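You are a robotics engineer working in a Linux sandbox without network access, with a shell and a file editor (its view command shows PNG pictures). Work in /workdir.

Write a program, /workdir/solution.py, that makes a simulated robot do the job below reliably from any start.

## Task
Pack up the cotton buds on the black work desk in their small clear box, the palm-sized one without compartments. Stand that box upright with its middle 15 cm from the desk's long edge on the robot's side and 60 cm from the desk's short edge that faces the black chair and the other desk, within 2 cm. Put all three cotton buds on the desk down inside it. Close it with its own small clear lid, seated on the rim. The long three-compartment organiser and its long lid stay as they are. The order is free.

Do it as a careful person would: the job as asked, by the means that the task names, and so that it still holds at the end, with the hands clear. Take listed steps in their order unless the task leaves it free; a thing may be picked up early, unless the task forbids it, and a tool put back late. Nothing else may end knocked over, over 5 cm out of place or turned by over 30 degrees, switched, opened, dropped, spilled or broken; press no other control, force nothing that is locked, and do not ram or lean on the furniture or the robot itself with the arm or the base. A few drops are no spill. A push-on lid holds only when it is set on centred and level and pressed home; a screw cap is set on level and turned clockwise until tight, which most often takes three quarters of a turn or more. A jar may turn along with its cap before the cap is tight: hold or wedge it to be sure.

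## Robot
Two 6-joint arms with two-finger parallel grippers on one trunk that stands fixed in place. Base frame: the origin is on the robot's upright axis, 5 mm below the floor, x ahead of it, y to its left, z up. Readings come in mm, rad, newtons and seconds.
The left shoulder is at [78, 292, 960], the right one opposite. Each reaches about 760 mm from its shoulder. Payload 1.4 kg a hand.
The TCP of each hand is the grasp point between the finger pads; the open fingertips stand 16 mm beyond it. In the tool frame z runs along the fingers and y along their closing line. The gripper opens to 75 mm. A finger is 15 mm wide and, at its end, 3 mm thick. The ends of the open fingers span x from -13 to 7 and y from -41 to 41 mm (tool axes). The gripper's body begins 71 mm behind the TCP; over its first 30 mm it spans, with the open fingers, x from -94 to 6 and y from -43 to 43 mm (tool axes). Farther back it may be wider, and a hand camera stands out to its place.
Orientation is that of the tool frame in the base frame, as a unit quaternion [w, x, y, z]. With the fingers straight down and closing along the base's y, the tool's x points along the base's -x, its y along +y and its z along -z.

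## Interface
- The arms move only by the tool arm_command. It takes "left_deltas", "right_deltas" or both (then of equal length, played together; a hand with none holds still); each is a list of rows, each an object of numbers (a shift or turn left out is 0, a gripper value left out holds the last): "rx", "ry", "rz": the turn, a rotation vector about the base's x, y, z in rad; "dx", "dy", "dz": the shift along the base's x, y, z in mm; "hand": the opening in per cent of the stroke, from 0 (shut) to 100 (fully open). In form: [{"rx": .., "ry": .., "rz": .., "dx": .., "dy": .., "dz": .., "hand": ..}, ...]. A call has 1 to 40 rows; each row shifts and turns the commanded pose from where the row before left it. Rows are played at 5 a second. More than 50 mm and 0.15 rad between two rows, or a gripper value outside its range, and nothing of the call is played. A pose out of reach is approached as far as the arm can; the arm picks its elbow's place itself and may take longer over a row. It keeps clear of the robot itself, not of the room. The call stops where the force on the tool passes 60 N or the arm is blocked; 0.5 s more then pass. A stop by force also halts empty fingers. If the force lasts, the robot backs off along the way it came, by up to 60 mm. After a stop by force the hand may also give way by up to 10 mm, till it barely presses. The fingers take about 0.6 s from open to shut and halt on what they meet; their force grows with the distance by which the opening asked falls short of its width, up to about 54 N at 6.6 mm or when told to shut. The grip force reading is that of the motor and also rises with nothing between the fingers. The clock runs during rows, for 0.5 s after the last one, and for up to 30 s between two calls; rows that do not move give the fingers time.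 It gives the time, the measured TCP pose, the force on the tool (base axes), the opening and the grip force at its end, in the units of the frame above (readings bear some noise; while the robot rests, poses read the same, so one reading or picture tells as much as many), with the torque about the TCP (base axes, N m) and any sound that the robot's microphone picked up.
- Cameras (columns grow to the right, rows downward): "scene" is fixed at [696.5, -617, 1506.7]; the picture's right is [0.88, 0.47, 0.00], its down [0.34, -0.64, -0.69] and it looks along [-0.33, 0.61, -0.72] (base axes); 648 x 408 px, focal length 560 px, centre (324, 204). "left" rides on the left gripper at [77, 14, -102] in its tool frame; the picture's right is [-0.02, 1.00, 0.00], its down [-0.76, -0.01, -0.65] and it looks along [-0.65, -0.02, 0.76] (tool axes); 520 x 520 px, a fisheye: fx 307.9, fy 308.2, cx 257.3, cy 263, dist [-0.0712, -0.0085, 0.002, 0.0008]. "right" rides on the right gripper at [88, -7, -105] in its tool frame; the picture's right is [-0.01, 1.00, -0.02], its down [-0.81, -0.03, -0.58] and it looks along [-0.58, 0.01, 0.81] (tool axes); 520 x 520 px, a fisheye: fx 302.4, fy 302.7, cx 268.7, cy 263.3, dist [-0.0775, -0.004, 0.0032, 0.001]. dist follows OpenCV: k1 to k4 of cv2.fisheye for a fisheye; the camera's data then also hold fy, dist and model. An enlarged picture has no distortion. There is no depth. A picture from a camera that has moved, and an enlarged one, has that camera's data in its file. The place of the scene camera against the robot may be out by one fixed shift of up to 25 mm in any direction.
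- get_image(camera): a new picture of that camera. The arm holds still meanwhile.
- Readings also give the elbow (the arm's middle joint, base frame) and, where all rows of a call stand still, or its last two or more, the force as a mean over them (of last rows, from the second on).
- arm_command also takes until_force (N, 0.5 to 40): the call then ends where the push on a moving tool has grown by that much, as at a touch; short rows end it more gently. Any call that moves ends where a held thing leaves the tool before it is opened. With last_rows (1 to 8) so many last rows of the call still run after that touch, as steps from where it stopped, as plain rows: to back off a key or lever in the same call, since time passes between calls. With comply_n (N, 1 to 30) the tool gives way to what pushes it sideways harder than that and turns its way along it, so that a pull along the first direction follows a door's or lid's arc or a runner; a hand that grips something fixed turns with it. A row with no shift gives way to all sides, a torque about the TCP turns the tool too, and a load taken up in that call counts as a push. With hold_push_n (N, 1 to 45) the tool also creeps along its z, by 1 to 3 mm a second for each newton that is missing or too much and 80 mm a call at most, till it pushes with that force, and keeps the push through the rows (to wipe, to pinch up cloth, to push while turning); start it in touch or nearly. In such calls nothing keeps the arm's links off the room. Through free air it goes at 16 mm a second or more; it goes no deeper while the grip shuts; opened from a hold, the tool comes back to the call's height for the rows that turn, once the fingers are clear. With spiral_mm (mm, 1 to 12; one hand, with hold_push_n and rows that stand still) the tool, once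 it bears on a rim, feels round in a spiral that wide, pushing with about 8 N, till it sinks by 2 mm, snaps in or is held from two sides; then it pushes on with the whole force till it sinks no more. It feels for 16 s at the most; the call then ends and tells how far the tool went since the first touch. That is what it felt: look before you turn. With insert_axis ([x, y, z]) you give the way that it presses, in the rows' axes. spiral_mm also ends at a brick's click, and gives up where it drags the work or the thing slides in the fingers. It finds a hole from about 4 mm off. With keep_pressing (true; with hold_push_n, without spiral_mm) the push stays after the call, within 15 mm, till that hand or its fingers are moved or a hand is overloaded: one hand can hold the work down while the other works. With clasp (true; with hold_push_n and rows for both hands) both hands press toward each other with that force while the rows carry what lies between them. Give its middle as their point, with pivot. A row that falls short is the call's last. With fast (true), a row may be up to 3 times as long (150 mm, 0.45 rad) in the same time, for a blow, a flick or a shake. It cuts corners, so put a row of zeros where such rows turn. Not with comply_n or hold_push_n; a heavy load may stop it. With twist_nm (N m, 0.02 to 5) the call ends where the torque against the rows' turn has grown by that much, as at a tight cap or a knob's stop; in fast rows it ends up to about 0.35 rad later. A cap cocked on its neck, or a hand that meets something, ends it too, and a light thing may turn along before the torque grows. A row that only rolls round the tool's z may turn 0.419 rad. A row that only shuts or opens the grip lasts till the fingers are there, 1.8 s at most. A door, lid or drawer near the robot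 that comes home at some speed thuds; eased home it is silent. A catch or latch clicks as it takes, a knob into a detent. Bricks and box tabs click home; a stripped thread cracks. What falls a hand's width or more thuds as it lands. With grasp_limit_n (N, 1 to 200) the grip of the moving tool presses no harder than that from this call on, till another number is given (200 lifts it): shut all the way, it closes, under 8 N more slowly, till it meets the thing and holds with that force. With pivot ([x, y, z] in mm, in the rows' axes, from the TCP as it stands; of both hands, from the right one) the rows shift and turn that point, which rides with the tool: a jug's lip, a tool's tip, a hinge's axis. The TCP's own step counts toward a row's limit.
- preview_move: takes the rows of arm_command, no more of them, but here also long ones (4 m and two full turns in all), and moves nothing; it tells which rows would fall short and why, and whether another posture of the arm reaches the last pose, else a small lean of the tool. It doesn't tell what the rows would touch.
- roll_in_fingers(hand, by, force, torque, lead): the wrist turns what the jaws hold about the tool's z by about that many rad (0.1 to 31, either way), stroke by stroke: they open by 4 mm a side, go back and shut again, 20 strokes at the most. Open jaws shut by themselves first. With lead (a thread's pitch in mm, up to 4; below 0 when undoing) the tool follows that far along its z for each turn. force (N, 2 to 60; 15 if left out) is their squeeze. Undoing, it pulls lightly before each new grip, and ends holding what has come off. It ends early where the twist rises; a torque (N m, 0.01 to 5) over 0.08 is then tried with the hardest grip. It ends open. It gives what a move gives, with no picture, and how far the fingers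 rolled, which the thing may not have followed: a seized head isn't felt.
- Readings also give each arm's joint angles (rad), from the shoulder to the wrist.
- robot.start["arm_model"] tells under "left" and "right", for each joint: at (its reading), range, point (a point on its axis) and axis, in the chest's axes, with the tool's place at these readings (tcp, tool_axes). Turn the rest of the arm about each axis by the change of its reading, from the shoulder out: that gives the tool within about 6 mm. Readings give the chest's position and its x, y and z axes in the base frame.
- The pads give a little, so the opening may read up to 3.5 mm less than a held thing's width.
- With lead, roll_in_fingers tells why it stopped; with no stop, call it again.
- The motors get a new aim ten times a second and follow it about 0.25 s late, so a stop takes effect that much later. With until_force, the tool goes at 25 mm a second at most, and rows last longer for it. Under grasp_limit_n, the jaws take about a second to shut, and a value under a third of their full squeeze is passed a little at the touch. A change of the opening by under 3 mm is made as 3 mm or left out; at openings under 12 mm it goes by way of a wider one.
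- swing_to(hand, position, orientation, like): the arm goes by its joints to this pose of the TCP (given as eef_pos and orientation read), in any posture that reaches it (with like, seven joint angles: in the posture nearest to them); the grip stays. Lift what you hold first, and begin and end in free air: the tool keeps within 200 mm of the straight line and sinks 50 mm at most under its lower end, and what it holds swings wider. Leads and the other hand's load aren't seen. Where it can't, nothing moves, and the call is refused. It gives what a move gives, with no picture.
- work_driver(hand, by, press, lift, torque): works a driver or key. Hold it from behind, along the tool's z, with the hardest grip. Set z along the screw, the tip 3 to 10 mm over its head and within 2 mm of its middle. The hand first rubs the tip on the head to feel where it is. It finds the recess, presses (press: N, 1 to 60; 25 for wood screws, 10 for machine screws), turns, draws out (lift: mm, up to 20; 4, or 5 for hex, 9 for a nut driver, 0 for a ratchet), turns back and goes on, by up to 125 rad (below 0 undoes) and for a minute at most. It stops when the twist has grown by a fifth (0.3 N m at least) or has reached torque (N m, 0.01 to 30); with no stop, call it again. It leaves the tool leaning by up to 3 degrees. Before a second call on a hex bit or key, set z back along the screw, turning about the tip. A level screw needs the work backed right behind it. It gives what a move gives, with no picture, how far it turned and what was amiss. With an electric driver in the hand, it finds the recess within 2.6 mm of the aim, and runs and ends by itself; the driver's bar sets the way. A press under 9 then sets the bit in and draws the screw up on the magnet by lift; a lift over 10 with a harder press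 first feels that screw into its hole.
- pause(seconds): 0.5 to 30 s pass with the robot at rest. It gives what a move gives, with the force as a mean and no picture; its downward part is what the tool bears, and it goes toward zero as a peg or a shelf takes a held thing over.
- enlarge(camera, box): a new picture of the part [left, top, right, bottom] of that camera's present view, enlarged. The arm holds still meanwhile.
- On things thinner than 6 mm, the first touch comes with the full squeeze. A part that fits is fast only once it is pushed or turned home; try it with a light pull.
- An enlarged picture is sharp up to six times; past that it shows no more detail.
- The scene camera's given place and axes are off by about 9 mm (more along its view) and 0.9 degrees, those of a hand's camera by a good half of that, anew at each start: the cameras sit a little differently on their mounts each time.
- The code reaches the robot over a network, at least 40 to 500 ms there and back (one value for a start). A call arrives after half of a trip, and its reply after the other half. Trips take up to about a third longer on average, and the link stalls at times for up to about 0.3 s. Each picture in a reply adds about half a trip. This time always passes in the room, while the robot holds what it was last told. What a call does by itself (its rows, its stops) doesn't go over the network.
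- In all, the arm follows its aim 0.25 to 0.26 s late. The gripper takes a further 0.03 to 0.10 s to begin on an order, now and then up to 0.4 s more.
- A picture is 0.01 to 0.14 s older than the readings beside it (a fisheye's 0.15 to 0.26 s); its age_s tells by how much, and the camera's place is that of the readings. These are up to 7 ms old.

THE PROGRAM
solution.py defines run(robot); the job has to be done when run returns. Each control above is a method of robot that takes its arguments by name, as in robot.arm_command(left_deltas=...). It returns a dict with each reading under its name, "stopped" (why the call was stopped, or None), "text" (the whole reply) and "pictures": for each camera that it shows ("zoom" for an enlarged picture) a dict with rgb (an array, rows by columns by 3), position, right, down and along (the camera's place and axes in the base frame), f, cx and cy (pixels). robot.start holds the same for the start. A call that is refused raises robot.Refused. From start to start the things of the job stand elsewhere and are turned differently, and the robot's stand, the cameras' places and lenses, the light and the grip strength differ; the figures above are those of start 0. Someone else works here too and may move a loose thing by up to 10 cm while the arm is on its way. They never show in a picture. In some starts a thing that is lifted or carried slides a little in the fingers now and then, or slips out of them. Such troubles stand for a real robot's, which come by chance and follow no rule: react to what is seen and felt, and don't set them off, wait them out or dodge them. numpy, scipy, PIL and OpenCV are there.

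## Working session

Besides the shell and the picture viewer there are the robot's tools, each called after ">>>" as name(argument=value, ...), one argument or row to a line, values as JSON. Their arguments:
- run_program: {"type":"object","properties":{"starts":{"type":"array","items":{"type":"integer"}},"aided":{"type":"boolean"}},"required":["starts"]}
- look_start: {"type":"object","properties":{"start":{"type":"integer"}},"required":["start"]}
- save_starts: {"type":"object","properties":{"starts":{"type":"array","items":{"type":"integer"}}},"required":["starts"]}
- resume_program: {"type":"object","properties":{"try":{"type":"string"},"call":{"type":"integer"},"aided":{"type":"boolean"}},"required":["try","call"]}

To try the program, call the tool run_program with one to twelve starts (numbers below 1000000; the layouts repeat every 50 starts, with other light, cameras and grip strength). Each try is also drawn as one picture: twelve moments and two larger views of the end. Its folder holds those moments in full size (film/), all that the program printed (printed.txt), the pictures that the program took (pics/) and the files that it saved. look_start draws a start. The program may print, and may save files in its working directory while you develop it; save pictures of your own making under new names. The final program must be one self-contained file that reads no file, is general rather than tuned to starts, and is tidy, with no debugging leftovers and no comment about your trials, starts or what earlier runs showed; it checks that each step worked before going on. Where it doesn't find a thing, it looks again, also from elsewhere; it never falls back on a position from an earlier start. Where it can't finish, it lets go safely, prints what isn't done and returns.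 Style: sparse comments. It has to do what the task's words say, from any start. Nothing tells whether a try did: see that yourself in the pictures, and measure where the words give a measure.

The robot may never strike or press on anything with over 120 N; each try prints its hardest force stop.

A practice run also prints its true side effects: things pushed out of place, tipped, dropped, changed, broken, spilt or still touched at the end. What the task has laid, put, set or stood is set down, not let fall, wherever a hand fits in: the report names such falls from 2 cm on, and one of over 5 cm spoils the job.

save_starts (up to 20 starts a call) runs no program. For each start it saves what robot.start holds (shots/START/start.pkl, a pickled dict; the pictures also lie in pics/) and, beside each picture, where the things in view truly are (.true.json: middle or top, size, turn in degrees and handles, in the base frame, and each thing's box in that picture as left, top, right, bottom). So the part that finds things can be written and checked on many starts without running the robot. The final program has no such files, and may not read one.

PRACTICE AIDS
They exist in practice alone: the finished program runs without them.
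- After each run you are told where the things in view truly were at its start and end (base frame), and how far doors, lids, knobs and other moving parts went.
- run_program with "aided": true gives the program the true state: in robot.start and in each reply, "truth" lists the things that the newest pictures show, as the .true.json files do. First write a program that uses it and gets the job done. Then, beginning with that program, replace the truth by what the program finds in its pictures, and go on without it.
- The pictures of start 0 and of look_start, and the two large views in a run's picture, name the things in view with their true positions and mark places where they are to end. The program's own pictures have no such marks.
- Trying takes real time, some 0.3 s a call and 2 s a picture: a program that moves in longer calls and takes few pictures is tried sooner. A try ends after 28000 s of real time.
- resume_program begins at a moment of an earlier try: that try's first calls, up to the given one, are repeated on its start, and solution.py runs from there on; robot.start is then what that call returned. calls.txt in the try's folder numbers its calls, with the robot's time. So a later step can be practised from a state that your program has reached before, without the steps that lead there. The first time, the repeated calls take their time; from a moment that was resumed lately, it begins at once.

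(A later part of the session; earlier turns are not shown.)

```bash
cd /workdir && cp dev/tidy76.py solution.py && cat dev/job.py | sed -n 1,420p
```

```text
from world import *  #dev


SLOTS = (10., -10., 0.)
PRESS = 45.
CLEAR_OF_BODY = 395.
FINGER_ROOM = list(product((-8, 8, 24), (-48, -38, 38, 48), [0]))
FAR_EDGE, TIPPED = np.array([43., 0., -19.]), 1.02


def over(T, height, pitch):
    """Tool pose with the fingertips that high over the thing at T, closing across it, leaning toward its x."""
    R = T[:3, :3] @ rot((0, -pitch, 0)) @ DOWN
    return frame(R, apply(T, (-4, 0, height)) - R @ TIP)


def best_place(places, cost):
    place = min(places, key=cost, default=None)
    if place is None:
        raise GiveUp('there is no free place within reach')
    return place


class Job(World):
    def __init__(self, robot):
        super().__init__(robot)
        self.held = self.lost_at = self.worker = self.brought_to = None
        self.blind_spots, self.pressed, self.remedies = [], False, 0
        self.pulls, self.skids = {}, set()

    def persist(self, step, tries):
        """Repeats the step till it reports its aim as reached."""
        trouble = 'it took too many tries'
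        for _ in range(tries):
            try:
                self.put_back()
                if step():
                    return
            except Setback as setback:
                trouble = setback
                dbg('SETBACK', setback)
        raise GiveUp(trouble)

    def survey(self):
        for arm in self.arms:
            for turn in (0, 0.3, -0.3):
                arm.go(frame(rot(UP * turn) @ rot((0, -1.1, 0)) @ DOWN, (480, arm.side * 330, 1100)), 950)
                if arm.calibrate():
                    break
            arm.park()
        self.find(BOX)
        self.acquaint(self.nearest(self.place('box')[:3, 3]))
        self.measure_desk()
        self.find(LID)
        return True

    def acquaint(self, arm):
        if arm not in self.studied:
            if not self.study(arm, BOX):
                self.find(BOX)
                raise Setback('the box was moved')
            self.studied.append(arm)

    def spots(self):
        corner = self.place('corner')
        grid = [corner @ flat(x, y, 0, 0) for x in range(70, 215, 20) for y in range(200, 900, 20)]
        return [T for T in grid if T[0, 3] > CLEAR_OF_BODY + 20]

    def is_cramped(self, T):
        """Whether a box at T is too near the robot's body or the desk's edge for its lid to be nudged."""
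        return T[0, 3] < CLEAR_OF_BODY or (inv(self.place('corner')) @ T)[0, 3] < 45

    def pitch_for(self, arm, *places, pitches=(0.1, 0.2, 0.3)):
        """The least lean with which the arm can hold a box or lid at all the places, or None."""
        return next((p for p in pitches if all(arm.reaches(over(arm.facing(T), 30, p)) for T in places)), None)

    def crowding(self, shell, start, end):
        """Cost of the other things' nearness to the shell's straight way and to its end."""
        other = mate(shell)
        points = np.vstack([apply(self.place(other.name), other.footprint)]
                           + [apply(T, np.linspace(*BUD_ENDS, 5)) for T in self.buds])
        gaps = np.array([shell.gap(T, points) for T in straight(start, end, 15)])
        return 15 * max(0, 45 - gaps[-1]) + 8 * np.maximum(0, 12 - gaps).sum()

    def drag(self, P, to):
        """Slides the thing whose top is at P till that point is over to, pressing with the shut fingertips."""
        to = np.r_[to[:2], P[2]]
        for tilt, roll, arm in product(np.r_[0.1:0.95:0.1, 0.96], ROLLS, self.arms):
            R = arm.leaning(P, tilt, roll)
            start, end = (frame(R, Q - R @ TIP) for Q in (P, to))
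            if arm.reaches(start) and arm.reaches(end):
                break
        else:
            raise GiveUp('a thing lies out of reach')
        dbg('DRAG', arm.name, tilt, roll, P[:2], to[:2])
        self.move(arm, shifted(start, 10 * UP), 0, within=2)
        arm.shift(-24 * UP, 3)
        end = arm.as_read(end)
        arm.play(straight(arm.aim, shifted(end, -14 * UP), 8))
        for _ in range(8):
            miss = (end - arm.reading)[:3, 3] * (1, 1, 0)
            dbg('   miss', miss, arm.force)
            if np.linalg.norm(miss) < 3:
                break
            arm.shift(miss, 4)
        arm.shift((arm.reading - arm.aim)[:3, 3] * (1, 1, 0), 6)
        arm.lift(25)
        show()

    def slide_lid(self, way, on_box):
        """Slides the lid, with the box if it is on that, along the way or a part of it. The fingertips creep over
        the light lid as they pull it, and would flip it at its edge. Once they skid, they push it from behind."""
        T, length, ahead = self.place('lid'), np.linalg.norm(way[:2]), unit(way * (1, 1, 0))
        P, arm, pull = T[:3, 3], self.nearest(T[:3, 3]), self.pulls.get(on_box)
        if pull and np.linalg.norm(P - pull[0]) < 0.35 * pull[1] - 4:
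            self.skids.add(on_box)
        edge = 0.5 / np.max(abs(ahead @ T[:3, :2]) / LID.size[:2])
        room = min(12, 712 - arm.distance(P - edge * ahead))
        if on_box in self.skids and room > 1:
            length, start = min(length, 65), P - (edge + room) * ahead
        else:
            behind = 0 if on_box else np.clip(660 - arm.distance(P), -14, 14)
            if not on_box:
                length = min(length, (24 + behind) * (1 if room > 1 and not pull else 2.6))
            self.pulls[on_box], start = (P, length), P + LID.size[2] * UP - behind * ahead
        self.drag(start, start + length * ahead)
        self.assume(LID, shifted(T, (1 if on_box else 0.85) * length * ahead))

    def fetch(self, shell, arm):
        """Drags the shell toward a free place where the arm can grasp it."""
        T = self.place(shell.name)
        ends = [flat(*S[:3, 3], yaw_of(T)) for S in self.spots() if 330 < arm.distance(S[:3, 3]) < 480]
        end = best_place(ends, lambda S: np.linalg.norm(S - T) + self.crowding(shell, T, S))
        if shell is LID:
            self.slide_lid((end - T)[:3, 3], False)
        else:
            self.drag(T[:3, 3] + FLOOR * UP, end[:3, 3])
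            self.assume(BOX, end)

    def close_on(self, arm, width, force):
        """Shuts the fingers on a thing that wide; where they drag on the desk, the hand eases off."""
        self.held = arm, arm.pose, min(arm.width, STROKE)
        for _ in range(3):
            with suppress(Setback):
                arm.grip(0, force)
            if arm.width < width + 2:
                break
            dbg('EASE', arm.width)
            arm.shift(5 * UP)

    def let_go(self, arm, opening):
        arm.grip(opening)
        self.held = None
        arm.lift(35)

    def put_back(self):
        """Sets what a hand may still hold down where it was taken up."""
        if self.held:
            arm, origin, opening = self.held
            arm.lift(max(0, origin[2, 3] + 32 - arm.pose[2, 3]))
            arm.go(shifted(origin, 6 * UP), origin[2, 3] + 40)
            arm.shift(-6 * UP, 2)
            self.let_go(arm, opening)

    def confirm(self, arm, shell):
        """Takes a last look from close by. Where that failed before though the shell was there, it needn't succeed."""
        P = self.place(shell.name)[:3, 3]
        if not self.sight(arm, shell) and all(np.linalg.norm(P - Q) > 8 for Q in self.blind_spots):
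            self.blind_spots.append(P)
            raise Setback(f'the {shell.name} was moved')

    def take(self, shell, arm, pitch):
        """Grasps the shell across its width and returns its pose in the tool's frame."""
        on_box = shell is LID and self.lid_raised
        self.move(arm, over(arm.facing(self.place(shell.name)), 45, pitch), STROKE)
        if not on_box:
            self.confirm(arm, shell)
        T, other = arm.facing(self.place(shell.name)), mate(shell)
        if not on_box and other.gap(self.place(other.name), apply(T, FINGER_ROOM)) < 2:
            self.fetch(LID, self.locate(LID))
            raise Setback('the lid lay too near the box')
        arm.go(over(T, shell.size[2] + 6, pitch), within=1.2)
        arm.shift(-(shell.size[2] + (6 if on_box else 8)) * UP, 2)
        if (left := apply(inv(T) @ arm.pose, TIP)[2]) > 4 and arm.force[2] < 7:
            dbg('   lower', left)
            arm.shift(-min(left, 9) * UP, 2)
        self.close_on(arm, shell.size[1], 12)
        dbg('TAKE', shell.name, arm.name, pitch, arm.width, untwist(inv(T) @ arm.pose)[:3], arm.force)
        if abs(arm.width - shell.size[1] + 1) > 3:
            self.let_go(arm, STROKE)
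            raise Setback(f'the fingers missed the {shell.name}')
        return inv(arm.pose) @ T

    def bring_box(self, *users):
        """Carries the box to a free place that is handy for these arms, and within the first one's reach."""
        def cost(start, end):
            stretch = max(380, *(user.distance(end[:3, 3]) for user in users))
            return stretch + 0.3 * np.linalg.norm(end[:3, 3] - self.goal) + self.crowding(BOX, start, end)
        self.locate(BOX)
        T = self.place('box')
        arm = users[0] if self.pitch_for(users[0], T) else self.nearest(T[:3, 3])
        if not self.pitch_for(arm, T):
            self.fetch(BOX, arm)
        else:
            self.acquaint(arm)
            spots = sorted((S for S in self.spots() if np.linalg.norm(S - T) > 15), key=lambda S: cost(S, S))
            spots = islice((S for S in spots if self.pitch_for(arm, T, S) and self.pitch_for(users[0], S)), 25)
            end = best_place(spots, lambda S: cost(T, S))
            dbg('BRING', arm.name, users[0].name, T[:2, 3], end[:2, 3])
            grasp = self.take(BOX, arm, self.pitch_for(arm, T, end))
            tool = shifted(arm.facing(end), 6 * UP) @ inv(grasp)
            try:
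                arm.lift(12)
                arm.go(tool, step=20)
                arm.shift(-14 * UP, 2)
            finally:
                self.assume(BOX, arm.pose @ grasp)
            self.let_go(arm, STROKE)
        show()
        self.locate(BOX)

    def bud_grasp(self, arm, bud):
        """The bud's pose as the fingers will take it and their pitch, as upright as the reach allows, or None."""
        options = product(np.arange(0.15, 0.6, 0.1), (0, .15, -.15, .3, -.3), (0, .2, -.2), (0, np.pi))
        for pitch, side, slack, end in sorted(options, key=lambda o: o[0] + 2 * abs(o[1]) + 2 * abs(o[2])):
            T = arm.facing(bud) @ flat(0, 0, 0, end + slack) @ frame(rot((side, 0, 0)))
            if arm.reaches(over(T, 15, pitch)) and arm.reaches(over(arm.facing(self.place('box')), 30, pitch)):
                return T, pitch
        return None

    def pick_bud(self, arm, bud):
        """Grasps and lifts the bud; returns its pose in the tool's frame."""
        bud = self.inspect_bud(arm, bud)
        plan = self.bud_grasp(arm, bud)
        if plan is None or self.misses and arm.distance(bud[:3, 3]) > 560:
            P, inward = bud[:3, 3] - 2 * UP, arm.near_side(bud) * bud[:3, 1]
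            self.misses = 0
            self.drag(P - 14 * inward, P + 60 * inward)
            raise Setback('a bud lay out of reach')
        T, pitch = plan
        depth = 12 + 12 * pitch + 20 * abs(T[2, 1]) + 3 * (self.misses % 3)
        self.misses += 1
        opening = 13 if BOX.gap(self.place('box'), [bud[:3, 3]]) < 22 else 22
        dbg('PICK', arm.name, pitch, np.degrees(untwist(inv(arm.facing(bud)) @ T)[3:]))
        self.move(arm, shifted(over(T, -2, pitch), 35 * UP), opening)
        seen = self.sight_bud(arm, bud, 20)
        if seen is not None:
            if abs(seen[:2, 0] @ bud[:2, 0]) < 0.99:
                raise Setback('a bud was moved')
            T = frame(T[:3, :3], seen[:3, 3])
        self.move(arm, shifted(over(T, -2, pitch), 8 * UP), within=1.5)
        arm.shift(-depth * UP, 2)
        dbg('   down', untwist(inv(over(T, -2, pitch)) @ arm.pose)[:3], arm.force)
        self.close_on(arm, 4, 16)
        arm.lift(22)
        dbg('   width', arm.width); show('cotton bud')
        return self.centre_bud(arm, inv(over(np.eye(4), -2, pitch)))

    def pick_leaning(self, arm, bud):
        """Like pick_bud, for a bud that leans on the rim: it is grasped where the fingers clear the walls."""
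        box, bud = self.place('box'), arm.facing(bud)
        stick = apply(inv(box) @ bud, np.outer((0, 5, -5, 10, -10, 15, -15), (1, 0, 0)))
        room = np.array([27, 16 + self.misses % 4, 99])
        clear = np.clip(stick, -room, room)
        P = clear[np.argmin(np.linalg.norm(clear - stick, axis=1))]
        T = flat(*apply(box, P), yaw_of(bud))
        self.misses += 1
        self.move(arm, over(T, 34 - P[2], 0.3), 13, within=1.5)
        arm.shift((P[2] - 38) * UP, 3)
        dbg('TUCK', P, apply(inv(box) @ arm.pose, TIP), arm.force)
        if apply(inv(T) @ arm.pose, TIP)[2] > 1:
            arm.lift(25)
            raise Setback('a bud leans on the rim, too near a wall')
        self.close_on(arm, 4, 16)
        grasp = inv(arm.pose) @ bud
        grasp[1, 3] = 0
        arm.lift(25)
        dbg('   tucked', arm.width, untwist(grasp))
        return self.centre_bud(arm, grasp)

    def centre_bud(self, arm, grasp):
        """Corrects the grasp by where the held bud's near end is seen."""
        T = arm.pose @ grasp
        offset = bud_offset(arm.look(apply(T, [(-50, 0, 0), (-10, 0, 0)]), 10), T)
        dbg('   end', offset)
        if offset is None or offset < -4 and arm.width < 0.3:
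            raise Setback('the bud is not in the fingers')
        return grasp @ flat(offset, 0, 0, 0)

    def approach_box(self, arm, grasp, ahead, aside, height):
        """Brings the held thing beside the box and returns the box's pose as seen from there."""
        box = arm.facing(self.place('box'))
        arm.go(box @ flat(ahead, aside * arm.near_side(box), height, 0) @ inv(grasp))
        self.confirm(arm, BOX)
        return arm.facing(self.place('box'))

    def lay_bud(self, arm, grasp, ahead):
        taken = apply(inv(arm.facing(self.place('box'))), np.reshape([T[:3, 3] for T in self.packed], (-1, 3)))[:, 1]
        slot = max(SLOTS, key=lambda y: abs(taken - y).min(initial=99))
        T = self.approach_box(arm, grasp, 0, 55, 22) @ flat(ahead, slot, 26, 0)
        grasp = self.centre_bud(arm, grasp)
        arm.go(T @ inv(grasp), arm.pose[2, 3] + 26, within=1.2)
        arm.shift(-24 * UP, 3)
        dbg('   in', untwist(inv(T) @ arm.pose @ grasp)[:3], arm.force)
        self.packed.append(T)
        self.let_go(arm, 13)

    def fill_box(self):
        """Puts one more bud in; true once all three are seen to lie in the box."""
        leaning = self.count_packed(self.worker)
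        if len(self.packed) == 3:
            return True
        if not leaning and len(self.buds) < 3 - len(self.packed):
            self.find_buds(3 - len(self.packed), self.lost_at)
        buds = leaning or self.buds
        if not buds:
            raise GiveUp('a bud was not found')
        box = self.place('box')
        pairs = [(arm, k) for k, bud in enumerate(buds) for arm in self.arms
                 if arm.distance(bud[:3, 3]) < 500 or arm is self.nearest(bud[:3, 3])]
        arm, k = min(pairs, key=lambda p: p[0].distance(buds[p[1]][:3, 3]) + 999 * (not self.pitch_for(p[0], box)))
        if not self.pitch_for(arm, box) or not leaning and BOX.gap(box, [buds[k][:3, 3]]) < 11:
            self.worker = None
            self.bring_box(arm, *self.arms)
            return False
        self.acquaint(arm)
        self.worker, self.lost_at = arm, buds[k][:3, 3]
        grasp = self.pick_leaning(arm, buds[k]) if leaning else self.pick_bud(arm, buds.pop(k))
        try:
            self.lay_bud(arm, grasp, 1 if leaning else -1.5)
        finally:
            self.lost_at = arm.pose[:3, 3]
        self.misses = 0
        return False

    def inspect_bud(self, arm, bud):
        for roll in ROLLS:
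            if self.peer(bud[:3, 3], 220, roll, arm) and (seen := self.sight_bud(arm, bud, 35)) is not None:
                return seen
        if (seen := self.sight_bud(self.overview(), bud, 35)) is None:
            raise Setback('a bud was moved')
        return seen

    def centre_lid(self, arm, grasp):
        """Corrects the grasp by how the lid is seen to sit between the fingers."""
        view, spread = arm.look(apply(grasp, LID.points), 12, arm.eye_mount), (6, 1, 5, .01, .06, .01)
        starts = [fit_shell(view, LID, grasp @ flat(x, 0, -2, 0), spread)[0] for x in (-7, 0, 7)]
        seen, _, score = max((fit_shell(view, LID, T, spread) for T in starts), key=lambda fit: fit[2])
        dbg('HELD', score, untwist(inv(grasp) @ seen) * (1, 1, 1, 57, 57, 57))
        if arm.width < LID.size[1] - 5:
            raise Setback('the lid is not in the fingers')
        return seen if score > 0.3 else grasp

    def lay_lid(self, arm):
        """Lays the lid on the rim, a little toward the arm, so that two sides of its skirt drop past the walls."""
        grasp = self.take(LID, arm, self.pitch_for(arm, self.place('lid'), self.place('box')) or 0.35)
        self.lid_lifted, self.worker = True, arm
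        arm.lift(max(12, self.desk + 26 - (arm.pose @ grasp)[2, 3]))
        box = self.approach_box(arm, grasp, 15, 84, 30)
        grasp = self.centre_lid(arm, grasp)
        arm.go(box @ flat(-3.5, 3.5 * arm.near_side(box), 24, 0) @ inv(grasp), arm.pose[2, 3] + 16, within=1.2)
        arm.shift(-5 * UP, 2)
        self.assume(LID, arm.pose @ grasp)
        dbg('ON', untwist(inv(box) @ arm.pose @ grasp) * (1, 1, 1, 57, 57, 57), arm.force)
        self.let_go(arm, STROKE)
        rel(self, 'FREE')
        self.remedies = 0
        self.nudge_lid(arm.near_side(box) * box[:3, 1])

    def nudge_lid(self, side):
        """Pushes the lid from that side till its skirt bears on the wall, which centres it.
        The push is brisk, so that the light box stays behind for that long."""
        lid = self.place('lid')
        P = np.r_[lid[:2, 3], self.desk + 11] + side * (LID.size[:2] @ abs(side @ lid[:3, :2]) / 2 + 70)
        self.pressed = False
        for arm, pitch in product(sorted(self.arms, key=lambda arm: arm is not self.worker), np.arange(0.1, 0.65, 0.1)):
            across = arm.facing(flat(*P, np.arctan2(side[0], -side[1])))
            R = rot(0.25 * np.cross(UP, side)) @ over(across, 0, pitch)[:3, :3]
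            start = frame(R, P - R @ TIP)
            if arm.reaches(start) and arm.reaches(shifted(start, -110 * side)):
                self.move(arm, start, 0, within=2.5)
                self.assume(LID, shifted(lid, -42 * side))
                self.assume(BOX, shifted(self.place('box'), -30 * side))
                arm.play([shifted(arm.aim, -way * side) for way in (55, 110, 110)], fast=True)
                dbg('   pushed', arm.name, pitch, apply(arm.pose, TIP)[2] - self.desk)
                arm.shift(22 * side + 8 * UP, 5)
                arm.shift(40 * UP)
                rel(self, 'NUDGE')
                return
        dbg('NUDGE unreachable')

    def free_lid(self, arm):
        """Frees a lid that is wedged toward the arm: tips the box by it onto its far edge and leans on it."""
        def tipped(T, angle):
            return T @ frame(rot((0, angle, 0)), FAR_EDGE) @ frame(p=-FAR_EDGE) @ inv(grasp)
        grasp = self.take(LID, arm, 0.7)
        arm.grip(0, 25)
        lid = arm.pose @ grasp
        ends = [shifted(frame(lid[:3, :3], S[:3, 3]), 20 * UP, turn * UP)
                for S in self.spots() for turn in np.arange(-1.2, 1.3, 0.4)]
        ends.sort(key=lambda T: np.linalg.norm(difference(T, lid) * (1, 1, 1, 0, 0, 70)))
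        end = next((T for T in ends if arm.reaches(tipped(T, 0)) and arm.reaches(tipped(T, TIPPED))), None)
        if end is not None:
            dbg('TIP', difference(end, lid))
            arm.play(straight(arm.aim, arm.as_read(end @ inv(grasp)), 8))
            self.assume(LID, arm.pose @ grasp)
            arm.aim = arm.reading
            way = [tipped(arm.aim @ grasp, angle) for angle in np.linspace(0, TIPPED, 18)]
            arm.play(way + way[-1:])
            state(self, 'TIPPED', arm)  #dbg
            start = arm.pose
            for _ in range(9):
                if (arm.pose - start)[:3, 3] @ end[:3, 0] < 7 and arm.force[2] < 35:
                    way += arm.strained(1.3 * end[:3, 0] - 5 * UP, 2)
                    arm.play(way[-2:] + way[-1:])
                    state(self, 'PUSHED', arm)  #dbg
            arm.play(way[::-1])
        self.let_go(arm, STROKE)
        rel(self, 'FREED')
```

```bash
cd /workdir && sed -n 420,520p dev/job.py; cat dev/x.py; cat dev/rec.py; cat dev/e33.py; cat dev/stop.py
```

```text
    def press_lid(self, arm):
        lid = arm.facing(self.place('lid'))
        T = flat(*lid[:2, 3], self.desk, yaw_of(lid))
        self.move(arm, over(T, 38, self.pitch_for(arm, T) or 0.45), 30, within=2)
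        arm.shift(-18 * UP, 4)
        way = [arm.aim] + arm.strained(-PRESS * UP)
        self.pressed = True
        with suppress(Setback):
            arm.play(way + way[-1:] * 2 + way[::-1])
        dbg('PRESS', untwist(inv(T) @ arm.pose)[:3], arm.force)
        arm.lift(25)
        rel(self, 'PRESSED')

    def cover_box(self):
        """Takes the next step toward getting the lid off the desk and onto the box."""
        arm, self.worker = self.nearest(self.place('lid')[:3, 3]), None
        if self.lid_raised:
            self.fetch(LID, arm)
            return
        if not self.fill_box():
            return
        box = self.place('box')
        if not self.pitch_for(arm, box):
            self.bring_box(arm)
        elif self.is_cramped(box) or arm.distance(box[:3, 3]) > 440 and self.brought_to is not arm:
            self.bring_box(arm)
            self.brought_to = arm
        elif arm not in self.studied:
            self.acquaint(arm)
        elif not self.pitch_for(arm, self.place('lid'), box):
            self.fetch(LID, arm)
        else:
            self.lay_lid(arm)

    def close_box(self):
        """Takes the next step toward a closed box; true once the lid is pressed home and seen to be seated."""
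        arm = self.locate(LID, self.worker if self.lid_lifted else None)
        if self.lid_rest[2, 3] < SEATED - 3:
            self.cover_box()
            return False
        askew = self.lid_rest[2, 2] < 0.99
        if not askew:
            self.assume(BOX, self.place('lid'), 5)
        if not self.pitch_for(arm, self.place('box')):
            self.fetch(LID, arm)
            return False
        seated, low_ends, low_sides = self.lie_of_lid(arm)
        if seated and self.pressed:
            return True
        self.remedies += 1
        wedged = not low_sides and any(end @ arm.facing(self.place('lid'))[:3, 0] < 0 for end in low_ends)
        if not seated and self.is_cramped(shifted(self.place('box'), (20, 0, 0))):
            self.fetch(LID, arm)
        elif not seated and (askew or self.remedies % 3 == 0 or not low_ends + low_sides):
            self.lay_lid(arm)
        elif low_ends and low_sides:
            self.nudge_lid(*(low_sides if self.remedies % 3 == 1 else low_ends))
        else:
            if wedged and self.remedies > 3 and self.remedies % 3 == 1:
                self.free_lid(arm)
            elif not seated:
                self.nudge_lid(*low_ends, *low_sides)
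            self.press_lid(self.locate(LID, arm))
        return False

    def place_box(self):
        """Slides the closed box toward its goal; true once it is seen to stand there."""
        self.locate(LID)
        if self.lid_rest[2, 3] < SEATED - 3:
            self.persist(self.close_box, 24)
        P = self.place('lid')[:3, 3]
        dbg('GOAL', P - self.goal, err(self, None))
        if np.linalg.norm((P - self.goal)[:2]) < (9 if self.skids else 6):
            return True
        self.slide_lid(self.goal - P, True)
        return False

    def retire(self):
        for step in (self.put_back, self.left.park, self.right.park):
            for _ in range(3):
                with suppress(Setback):
                    step()


def run(robot):
    job = Job(robot)
    steps = [(job.survey, 4, 'finding the box, its lid and its place'), (job.fill_box, 20, 'putting the buds in'),
             (job.close_box, 24, 'closing the box'), (job.place_box, 16, 'standing the box at its place')]
    try:
        while steps:
            job.persist(*steps[0][:2])
            steps.pop(0)
    except Exception as reason:
        import traceback; dbg(traceback.format_exc())  #dbg
        print(f'Stopped, as {reason}. Not done:', '; '.join(name for *_, name in steps))
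    finally:
        job.retire()
    verdict(job)  #dbg
def wrap(a, period=2 * np.pi):
    return (a + period / 2) % period - period / 2


NAMES = {'box': 'cotton bud box', 'lid': 'cotton bud box lid', 'closed box': 'cotton bud box lid'}
def tpose(name, k=0):
    t = truth(name)[k]
    return flat(*t['centre'][:2], t['foot_top_z'][0], np.radians(t['yaw']))
def show(*names):
    for n in names or ('cotton bud box', 'cotton bud box lid'):
        for t in truth(n): dbg('TRUE', n[7:], t['centre'], t['yaw'], t['tilt'], t['foot_top_z'])
def true_goal():
    t = truth('work desk')[0]; a = np.radians(t['yaw']); u = np.array([np.cos(a), np.sin(a)]); v = np.array([-u[1], u[0]])
    return np.array(t['top'][:2]) + u * (t['size'][0] / 2 - 596.5) - v * (t['size'][1] / 2 - 146)
def err(w, shell):
    if not truth('work desk'): return ''
    if shell is None: return w.goal[:2] - true_goal()
    if not truth(NAMES[shell.name]): return ''
    T = tpose(NAMES[shell.name]); P = w.place(shell.name)
    return np.r_[(P - T)[:3, 3], np.degrees(wrap(yaw_of(P) - yaw_of(T), np.pi))]
def buderr(ends):
    if ends is None or not truth('cotton bud'): return ''
    return min((ends.mean(axis=0)[:2] - t['centre'][:2] for t in truth('cotton bud')), key=np.linalg.norm)
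def verdict(job):
    if not truth('work desk'): return
    job.scene.look(); B, Ld = truth('cotton bud box')[0], truth('cotton bud box lid')[0]; T = tpose('cotton bud box')
    n = sum(BOX.gap(T, [t['centre']]) == 0 for t in truth('cotton bud'))
    print('VERDICT goal', (T[:2, 3] - true_goal()).round(), 'buds', n, 'lid', np.subtract(Ld['centre'], B['centre']), Ld['tilt'], 'setbacks', sum('SETBACK' in l for l in _OUT), 'sets', sum('] ON' in l for l in _OUT), 'presses', sum('] PRESS' in l for l in _OUT))
def rel(job, tag):
    if not truth('work desk'): return
    uv = View(job.scene.lens, job.scene.eye()).project(job.place('lid')[:3, 3])
    job.scene.robot.enlarge(camera='scene', box=np.clip(np.r_[uv - 45, uv + 45], 0, (648, 408) * 2).astype(int).tolist())
    for c in ('left', 'right'):
        if sum('cotton bud box' in t['name'] for t in LOG[-1][2]['truth']) < 2: job.scene.robot.get_image(camera=c)
    B, Ld = truth('cotton bud box')[0], truth('cotton bud box lid')[0]
    dbg('REL', tag, 'box', B['centre'][:2], B['yaw'], 'lid', np.subtract(Ld['centre'], B['centre']), wrap(Ld['yaw'] - B['yaw'], 180), 'tilt', Ld['tilt'], np.subtract(Ld['foot_top_z'], B['foot_top_z'][0]), 'belief', (job.place('lid')[:2, 3] - Ld['centre'][:2]).round())
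def state(self, tag, arm):
    if not truth('work desk'): return
    rel(self, tag); B, Ld = truth('cotton bud box')[0], truth('cotton bud box lid')[0]
    d = np.subtract(Ld['centre'], B['centre']); a = np.radians(B['tilt']); R = rot(-UP * yaw_of(arm.facing(tpose('cotton bud box'))))
    dbg('STATE', tag, B['centre'], 'tilts', B['tilt'], Ld['tilt'], 'foot', B['foot_top_z'][0], 'rel', (rot((0, -a, 0)) @ R @ d).round(1), (R @ arm.force).round(), 'tcp', (R @ arm.reading[:3, 3]).round(), arm.width)


import pickle as _pickle, os as _os
LOG = []
_OUT = []
VIEWS = []
def dbg(*a):
    np.set_printoptions(precision=2, suppress=True, linewidth=200)
    _OUT.append('[%d] ' % (len(LOG) - 1) + ' '.join(str(round(float(v), 2)) if isinstance(v, (float, np.floating)) else str(v) for v in a))
class EndOfLog(BaseException): pass
class Rec:
    def __init__(s, robot, old=()):
        s.r = robot; s.old = old; s.start = old[0][2] if old else robot.start
        s.Refused = robot.Refused if robot else RuntimeError; LOG.append(('start', {}, s.start))
    def __getattr__(s, n):
        def f(**k):
            if len(LOG) < len(s.old):
                m, _, out = s.old[len(LOG)]
                if m != n: dbg('REPLAY DIFFERS', n, m); raise EndOfLog
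            elif s.r is None: raise EndOfLog
            else: out = getattr(s.r, n)(**k)
            LOG.append((n, k, out))
            if out.get('stopped'): dbg('STOP', out['stopped'])
            if 'out of reach' in out['text']: dbg('REACH', [l for l in out['text'].split('\n') if 'out of reach' in l][0][:260])
            return out
        return f
def truth(name):
    for n, k, r in LOG[::-1]:
        t = [t for t in r.get('truth', []) if t['name'] == name]
        if t: return t
    return []
def offline(name):
    del LOG[:], _OUT[:], VIEWS[:]
    try: _run(Rec(None, _pickle.load(open('/workdir/runs/%s/log.pkl' % name, 'rb'))))
    except EndOfLog: pass
    return _OUT
def run(robot):
    old = ()
    if robot.start['t'] > 0.5:
        name, call = open('/workdir/resume.txt').read().split()
        old = _pickle.load(open('/workdir/runs/%s/log.pkl' % name, 'rb'))[:int(call) + 1]
    try: _run(Rec(robot, old))
    finally:
        _pickle.dump(LOG, open('log.pkl', 'wb')); _pickle.dump(dict(VIEWS), open('views.pkl', 'wb')); open('dbg.txt', 'w').write('\n'.join(_OUT) + '\n')


def rel(job, tag):
    dbg('REL', tag)
def state(*a): pass
_lie33 = Job.lie_of_lid
def _l33(self, arm):
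    try: return _lie33(self, arm)
    finally:
        if truth('work desk'):
            B, Ld = truth('cotton bud box')[0], truth('cotton bud box lid')[0]
            dbg('REL LIE box', B['centre'][:2], B['yaw'], 'lid', np.subtract(Ld['centre'], B['centre']), wrap(Ld['yaw'] - B['yaw'], 180), 'tilt', Ld['tilt'], np.subtract(Ld['foot_top_z'], B['foot_top_z'][0]))
Job.lie_of_lid = _l33
class Done(BaseException): pass
_run0 = _run
def _run(robot):
    try: _run0(robot)
    except Done: pass
def once(f):
    def g(*a):
        try: f(*a)
        except Setback as e: print('SETBACK', e)
        raise Done
    return g
def say(job, tag, *a):
    rel(job, tag); print(_OUT[-1].split('belief')[0].replace('. ', ' ').replace('.0', ''), *a)
```

```bash
cd /workdir && cat dev/world.py
```

```text
from arm import *  #dev


WORK_ZONE = np.array([(240., -480.), (800., 520.)])
LOOKOUTS = [(450, -250), (450, 0), (450, 250), (620, -150), (620, 100), (600, 330)]
ROLLS = (0., 1.4, -1.4)
TRIM = 3.  # The long edge's wood-coloured trim looks like the floor.
GOAL = (150. - TRIM, 600., 0.)
FLOOR, SEATED = 4., 15.


class World:
    """What is known about the desk and the things on it, and how to look for them."""

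    def __init__(self, robot):
        self.belief = Belief()
        self.belief.set('desk', 750., [15])
        self.belief.set('corner', (330, -550, 0), (100, 200, 0.1))
        self.arms = self.left, self.right = [Arm(robot, self.belief, name) for name in ('left', 'right')]
        self.scene = Scene(robot, self.belief)
        self.studied, self.buds, self.packed, self.misses = [], [], [], 0
        self.lid_lifted, self.lid_rest = False, np.eye(4)

    @property
    def desk(self):
        return self.belief['desk'][0]

    @property
    def lid_raised(self):
        return self.lid_rest[2, 3] > 0

    def place(self, name):
        x, y, yaw = self.belief[name]
        return flat(x, y, self.desk, yaw) @ (self.lid_rest if name == 'lid' else np.eye(4))

    def assume(self, shell, T, doubt=30.):
        self.belief.set(shell.name, (*T[:2, 3], yaw_of(T)), (doubt, doubt, doubt / 60))

    def nearest(self, P):
        return min(self.arms, key=lambda arm: arm.distance(P))

    def move(self, arm, T, opening=None, within=None):
        """Moves an empty hand clear over all things, with the other arm out of the way."""
        (self.left if arm is self.right else self.right).park()
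        far = np.linalg.norm(T[:2, 3] - arm.pose[:2, 3]) > 200
        arm.go(T, self.desk + (130 if far else 65), opening, within)

    def peer(self, P, distance, roll=0., arm=None):
        """Brings a hand camera over P and returns its arm, or None if that is out of reach."""
        arm = arm or self.nearest(P)
        T = arm.vantage(np.array([P[0], P[1], self.desk]), distance, roll)
        if T is None:
            return None
        self.move(arm, T, STROKE)
        return arm

    def overview(self):
        """The fixed camera, with the arms out of its view and its pose corrected by the open box."""
        for arm in self.arms:
            arm.park()
        if self.studied and not self.lid_lifted:
            self.sight(self.scene, BOX, 55)
        return self.scene

    def lookouts(self, near=None):
        """Yields one camera after another, each set to see a part of the desk."""
        for roll in ROLLS[:2] if near is not None else ():
            if arm := self.peer(near, 320, roll):
                yield arm
        yield self.overview()
        for roll, P in product(ROLLS, np.array(LOOKOUTS)):
            if arm := self.peer(P, 330, roll):
                yield arm

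    def chart(self, camera, z, step):
        view = camera.look()
        radius = 1000 if camera is self.scene else 330
        return Map(view, z, *np.clip([view.eye[:2] - radius, view.eye[:2] + radius], *WORK_ZONE), step)

    def take_in(self, camera, shell, view, T, info, score):
        """Corrects the belief with the pose T that was fitted in the view, unless the two disagree."""
        floor = np.diag(np.square([.25, .25, .4, .005, .005, .003])) * max(1, 1 + 30 * (0.7 - score)) ** 2
        root = np.linalg.cholesky(inv(inv(info + 1e-6 * np.eye(6)) + floor)).T
        back = inv(T) @ view.T
        return self.belief.update(camera.states + [shell.name, 'desk'],
                                  lambda: root @ untwist(back @ inv(camera.eye()) @ self.place(shell.name)), 5)

    def recognise_loose_lid(self, view, T, reach):
        """Fits of a lid that may lie on the desk at T, lie on the box or lean on it, likeliest first."""
        def rank(fit):
            x, y, z = apply(inv(box), fit[0][:3, 3])
            just_the_box = np.hypot(x, y) < 15 and (z < 6 or fit[0][2, 2] < 0.985)
            return fit[2] + 0.15 * (12 < z < 22) - 0.3 * just_the_box
        box = self.place('box')
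        to_box = (box - T)[:3, 3]
        near = BOX.gap(box, [T[:3, 3]]) < 90
        starts = [(T, 0.05), (shifted(T, (SEATED + 1) * UP), 0.2 if near else 0.05)]
        if near and np.linalg.norm(to_box) > 35:
            starts.append((shifted(T, 10 * UP, 0.3 * np.cross(unit(to_box), UP)), 0.1))
        return sorted((fit for S, slant in starts for fit in recognise(view, LID, S, reach, slant)), key=rank)[::-1]

    def sight(self, camera, shell, reach=15., unknown=False):
        """Looks for the shell within reach (mm) of its believed place and corrects the belief. Returns the score."""
        T = self.place(shell.name)
        view = camera.look(apply(T, shell.points), reach + 6)
        if view is None:
            return 0
        on_desk = flat(*T[:2, 3], self.desk, yaw_of(T))
        loose = shell is LID and self.lid_lifted
        fits = self.recognise_loose_lid(view, on_desk, reach) if loose else recognise(view, shell, on_desk, reach)
        if not fits:
            dbg('see', camera.name, shell.name, 'NOT')
            return 0
        S, info, score = fits[0]
        rest = inv(flat(*S[:2, 3], self.desk, yaw_of(S))) @ S
        raised = loose and rest[2, 3] > 6
        dbg('see', camera.name, shell.name, score, (S - T)[:2, 3], untwist(rest)[2:5] * (1, 57, 57))
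        if shell is LID and is_speckled(view, S):
            return 0
        if (unknown or loose) and not raised and not tells_apart(view, shell, S, score):
            return 0
        if shell is LID:
            self.lid_rest = rest if raised else np.eye(4)
        if raised or S[:2, 0] @ T[:2, 0] < 0 or not self.take_in(camera, shell, view, S, info, score):
            dbg('   moved', self.belief.misfit)
            self.assume(shell, S)
            if not raised and not self.take_in(camera, shell, view, S, info, score):
                self.assume(shell, T)
                return 0
        dbg('   misfit', self.belief.misfit, 'err', err(self, shell))
        return score

    def inspect(self, shell, distance, reach, arm=None, unknown=False):
        """Tries to sight the shell from several sides; returns the arm that looked at it, or None."""
        P = self.place(shell.name)[:3, 3]
        arm = arm or self.nearest(P)
        if any(self.peer(P, distance, roll, arm) and self.sight(arm, shell, reach, unknown) for roll in ROLLS):
            return arm
        # On shiny ground the flat lid may show only from the fixed camera's side.
        return arm if shell is LID and self.sight(self.overview(), shell, reach, True) else None

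    def find(self, shell):
        """Searches the desk for the shell till a closer look confirms it."""
        near = self.place(shell.name)[:3, 3] if shell.name in self.belief else None
        refuted = []
        for camera in self.lookouts(near):
            for score, T in match_shell(self.chart(camera, self.desk, 2.5), shell, 4):
                dbg('cand', camera.name, shell.name, score, T[:2, 3], np.degrees(yaw_of(T)))
                if score > 0.5 and sum(np.linalg.norm(T[:2, 3] - P) < 35 for P in refuted) < 2:
                    self.assume(shell, T, 50)
                    if self.inspect(shell, 280, 55, unknown=True):
                        return
                    refuted.append(T[:2, 3])
        raise GiveUp(f'the {shell.name} was not found')

    def locate(self, shell, arm=None):
        """Takes a close look at the shell, after a search if it is gone. Returns the arm that looks at it."""
        if seer := self.inspect(shell, 190, 22, arm):
            return seer
        self.find(shell)
        if seer := self.inspect(shell, 190, 22) or self.inspect(shell, 280, 22):
            return seer
        raise Setback(f'the {shell.name} was lost from sight')

    def study(self, arm, shell):
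        """Sees the shell from several sides, which also calibrates the arm."""
        views = zip((0., 1.2, -1.2, 0.), (260, 200, 200, 170), (50, 30, 30, 15))
        return sum(bool(self.peer(self.place(shell.name)[:3, 3], distance, roll, arm)) and self.sight(arm, shell, reach)
                   for roll, distance, reach in views) >= 2

    def sight_edge(self, arm, view, axis, P, reach):
        """Takes in the desk's long (axis 0) or short (1) edge, if it shows within reach of where it is expected."""
        m = Map(view, self.desk, P[:2] - 120 - reach, P[:2] + 120 + reach, 2.)
        local = apply(inv(self.place('corner')), m.P)
        allowed = abs(local[..., axis]) < reach
        if axis:
            allowed &= abs(local[..., 0] - 120) < 110
        points = find_edge(m, axis, allowed)
        if points is None:
            dbg('no edge', axis)
            return False
        rays = (points - view.eye) @ view.T[:3, :3]

        def residual():
            eye = inv(self.place('corner')) @ arm.eye()
            d = rays @ eye[:3, :3].T
            return (eye[axis, 3] - d[:, axis] * eye[2, 3] / d[:, 2]) / 2
        ok = self.belief.update(arm.states + ['corner', 'desk'], residual, 5)
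        dbg('edge', axis, ok, self.belief.misfit, 'goal err', err(self, None))
        return ok

    def measure_desk(self):
        """Finds the desk's corner on the chair's side, then its edges abreast of the goal."""
        arm = self.right
        for y, roll in product((-470, -580, -360), ROLLS):
            P = np.array([380., y])
            if self.peer(P, 330, roll, arm):
                view = arm.look()
                if self.sight_edge(arm, view, 0, P, 130) and self.sight_edge(arm, view, 1, P, 200):
                    break
        else:
            raise GiveUp("the desk's corner was not found")
        for axis, spot in ((1, (GOAL[0], 0, 0)), (0, (0, GOAL[1] - 100, 0))):
            P = apply(self.place('corner'), spot)
            views = (arm.look() for roll in ROLLS if self.peer(P, 220, roll, arm))
            if not any(self.sight_edge(arm, view, axis, P, 50) for view in views):
                raise GiveUp("the desk's edges could not be measured")

    @property
    def goal(self):
        return apply(self.place('corner'), GOAL)

    def sight_bud(self, camera, T, reach):
        """Pose of the loose bud within reach (mm) of T, or None."""
        T = flat(*T[:2, 3], self.desk + 2, yaw_of(T))
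        view = camera.look(apply(T, BUD_ENDS), reach + 22)
        if view is None:
            return None
        m = Map(view, T[2, 3], T[:2, 3] - 60 - reach, T[:2, 3] + 60 + reach, 1.5)
        guesses = sorted((S for _, S in match_buds(m, 3)), key=lambda S: np.linalg.norm(S - T))
        fits = (fit_bud(view, S) for S in guesses + [T])
        alone = (S for S, score in fits if score > 0.3)
        crowded = (spanning(ends) for S in guesses[:1] for ends, whole in buds_around(view, S) if whole)
        bud = next((S for S in chain(alone, crowded) if BOX.gap(self.place('box'), [S[:3, 3]]) > 0), None)
        dbg('bud', camera.name, None if bud is None else buderr(apply(bud, BUD_ENDS)))
        return bud

    def find_buds(self, count, near=None):
        """Searches till that many buds are known to lie outside the box."""
        def is_new(T):
            return all(np.linalg.norm((T - B)[:2, 3]) > (30 if abs(T[:2, 0] @ B[:2, 0]) > 0.95 else 12)
                       for B in self.buds)
        for camera in self.lookouts(near):
            for score, T in match_buds(self.chart(camera, self.desk + 2, 1.5)):
                if score > 0.25 and is_new(T) and BOX.gap(self.place('box'), [T[:3, 3]]) > 0:
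                    dbg('budcand', score, T[:2, 3])
                    T = self.sight_bud(camera, T, 8)
                    if T is not None and is_new(T):
                        self.buds.append(T)
                    if len(self.buds) >= count:
                        return

    def look_inside(self, arm):
        """Poses, in the box's frame, of the buds in it. An end is up on the rim if it seems to lie beyond a wall,
        or if it is the near end of a foreshortened bud."""
        box, buds = self.place('box'), []
        view = arm.look(apply(box, BOX.points), 10)
        for ends, _ in buds_around(view, shifted(box, (FLOOR + 2) * UP)):
            ends, eye = apply(inv(box), ends), apply(inv(box), view.eye)
            on_rim = np.any(abs(ends[:, :2]) > BOX.size[:2] / 2 - 0.5, axis=1, keepdims=True)
            if not on_rim.any() and np.linalg.norm(ends[1] - ends[0]) < BUD_LENGTH - 2 - self.misses / 2:
                on_rim[np.argmin(np.linalg.norm(ends - eye, axis=1))] = True
            buds.append(spanning(ends + on_rim * (eye - ends) * (BOX.size[2] - FLOOR) / (eye[2] - FLOOR)))
        return [T for T in buds if BOX.gap(np.eye(4), [T[:3, 3]]) == 0][:3]

    def count_packed(self, arm=None):
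        """Looks into the box and notes the buds that lie down in it. Returns those that lean on its rim."""
        arm = self.locate(BOX, arm)
        buds = self.look_inside(arm)
        for roll in ROLLS[1:]:
            if len(buds) >= len(self.packed):
                break
            if self.peer(self.place('box')[:3, 3], 190, roll, arm) and self.sight(arm, BOX):
                buds = max(buds, self.look_inside(arm), key=len)
        self.packed = [self.place('box') @ T for T in buds if T[2, 3] < FLOOR + 5]
        dbg('PACKED', len(self.packed), len(buds), [np.r_[T[:3, 3], yaw_of(T)] for T in buds]); show('cotton bud', 'cotton bud box')
        return [self.place('box') @ T for T in buds if T[2, 3] >= FLOOR + 5]

    def lie_of_lid(self, arm):
        """Whether the lid lies level on its seat, and the ends and long sides toward which it slopes down."""
        fits = {score: self.place('lid') for roll in ROLLS if self.peer(self.place('lid')[:3, 3], 190, roll, arm)
                and (score := self.sight(arm, LID, 6)) and self.lid_raised}
        if not fits:
            raise Setback('the lid was lost from sight')
        seen = [T for score, T in fits.items() if score > max(fits) - 0.08]
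        normal, middle = np.median(seen, axis=0)[:3, 2:].T
        slope = np.median([np.ptp(apply(T, LID.footprint)[:, 2]) for T in seen])
        self.assume(LID, frame(seen[-1][:3, :3], middle), 3)
        ground = flat(*middle[:2], self.desk, yaw_of(seen[-1]))
        self.lid_rest = inv(ground) @ frame(rot(np.cross(UP, normal)) @ ground[:3, :3], middle)
        dbg('LIE', slope, self.lid_rest[2, 3], normal * 57)
        ends, sides = ([d for d in (axis, -axis) if d @ normal > 0.03] for axis in ground[:3, :2].T)
        seated = len(fits) > 1 and slope < 2.8 and self.lid_rest[2, 3] < SEATED + 3 and not ends + sides
        return seated, ends, sides
```

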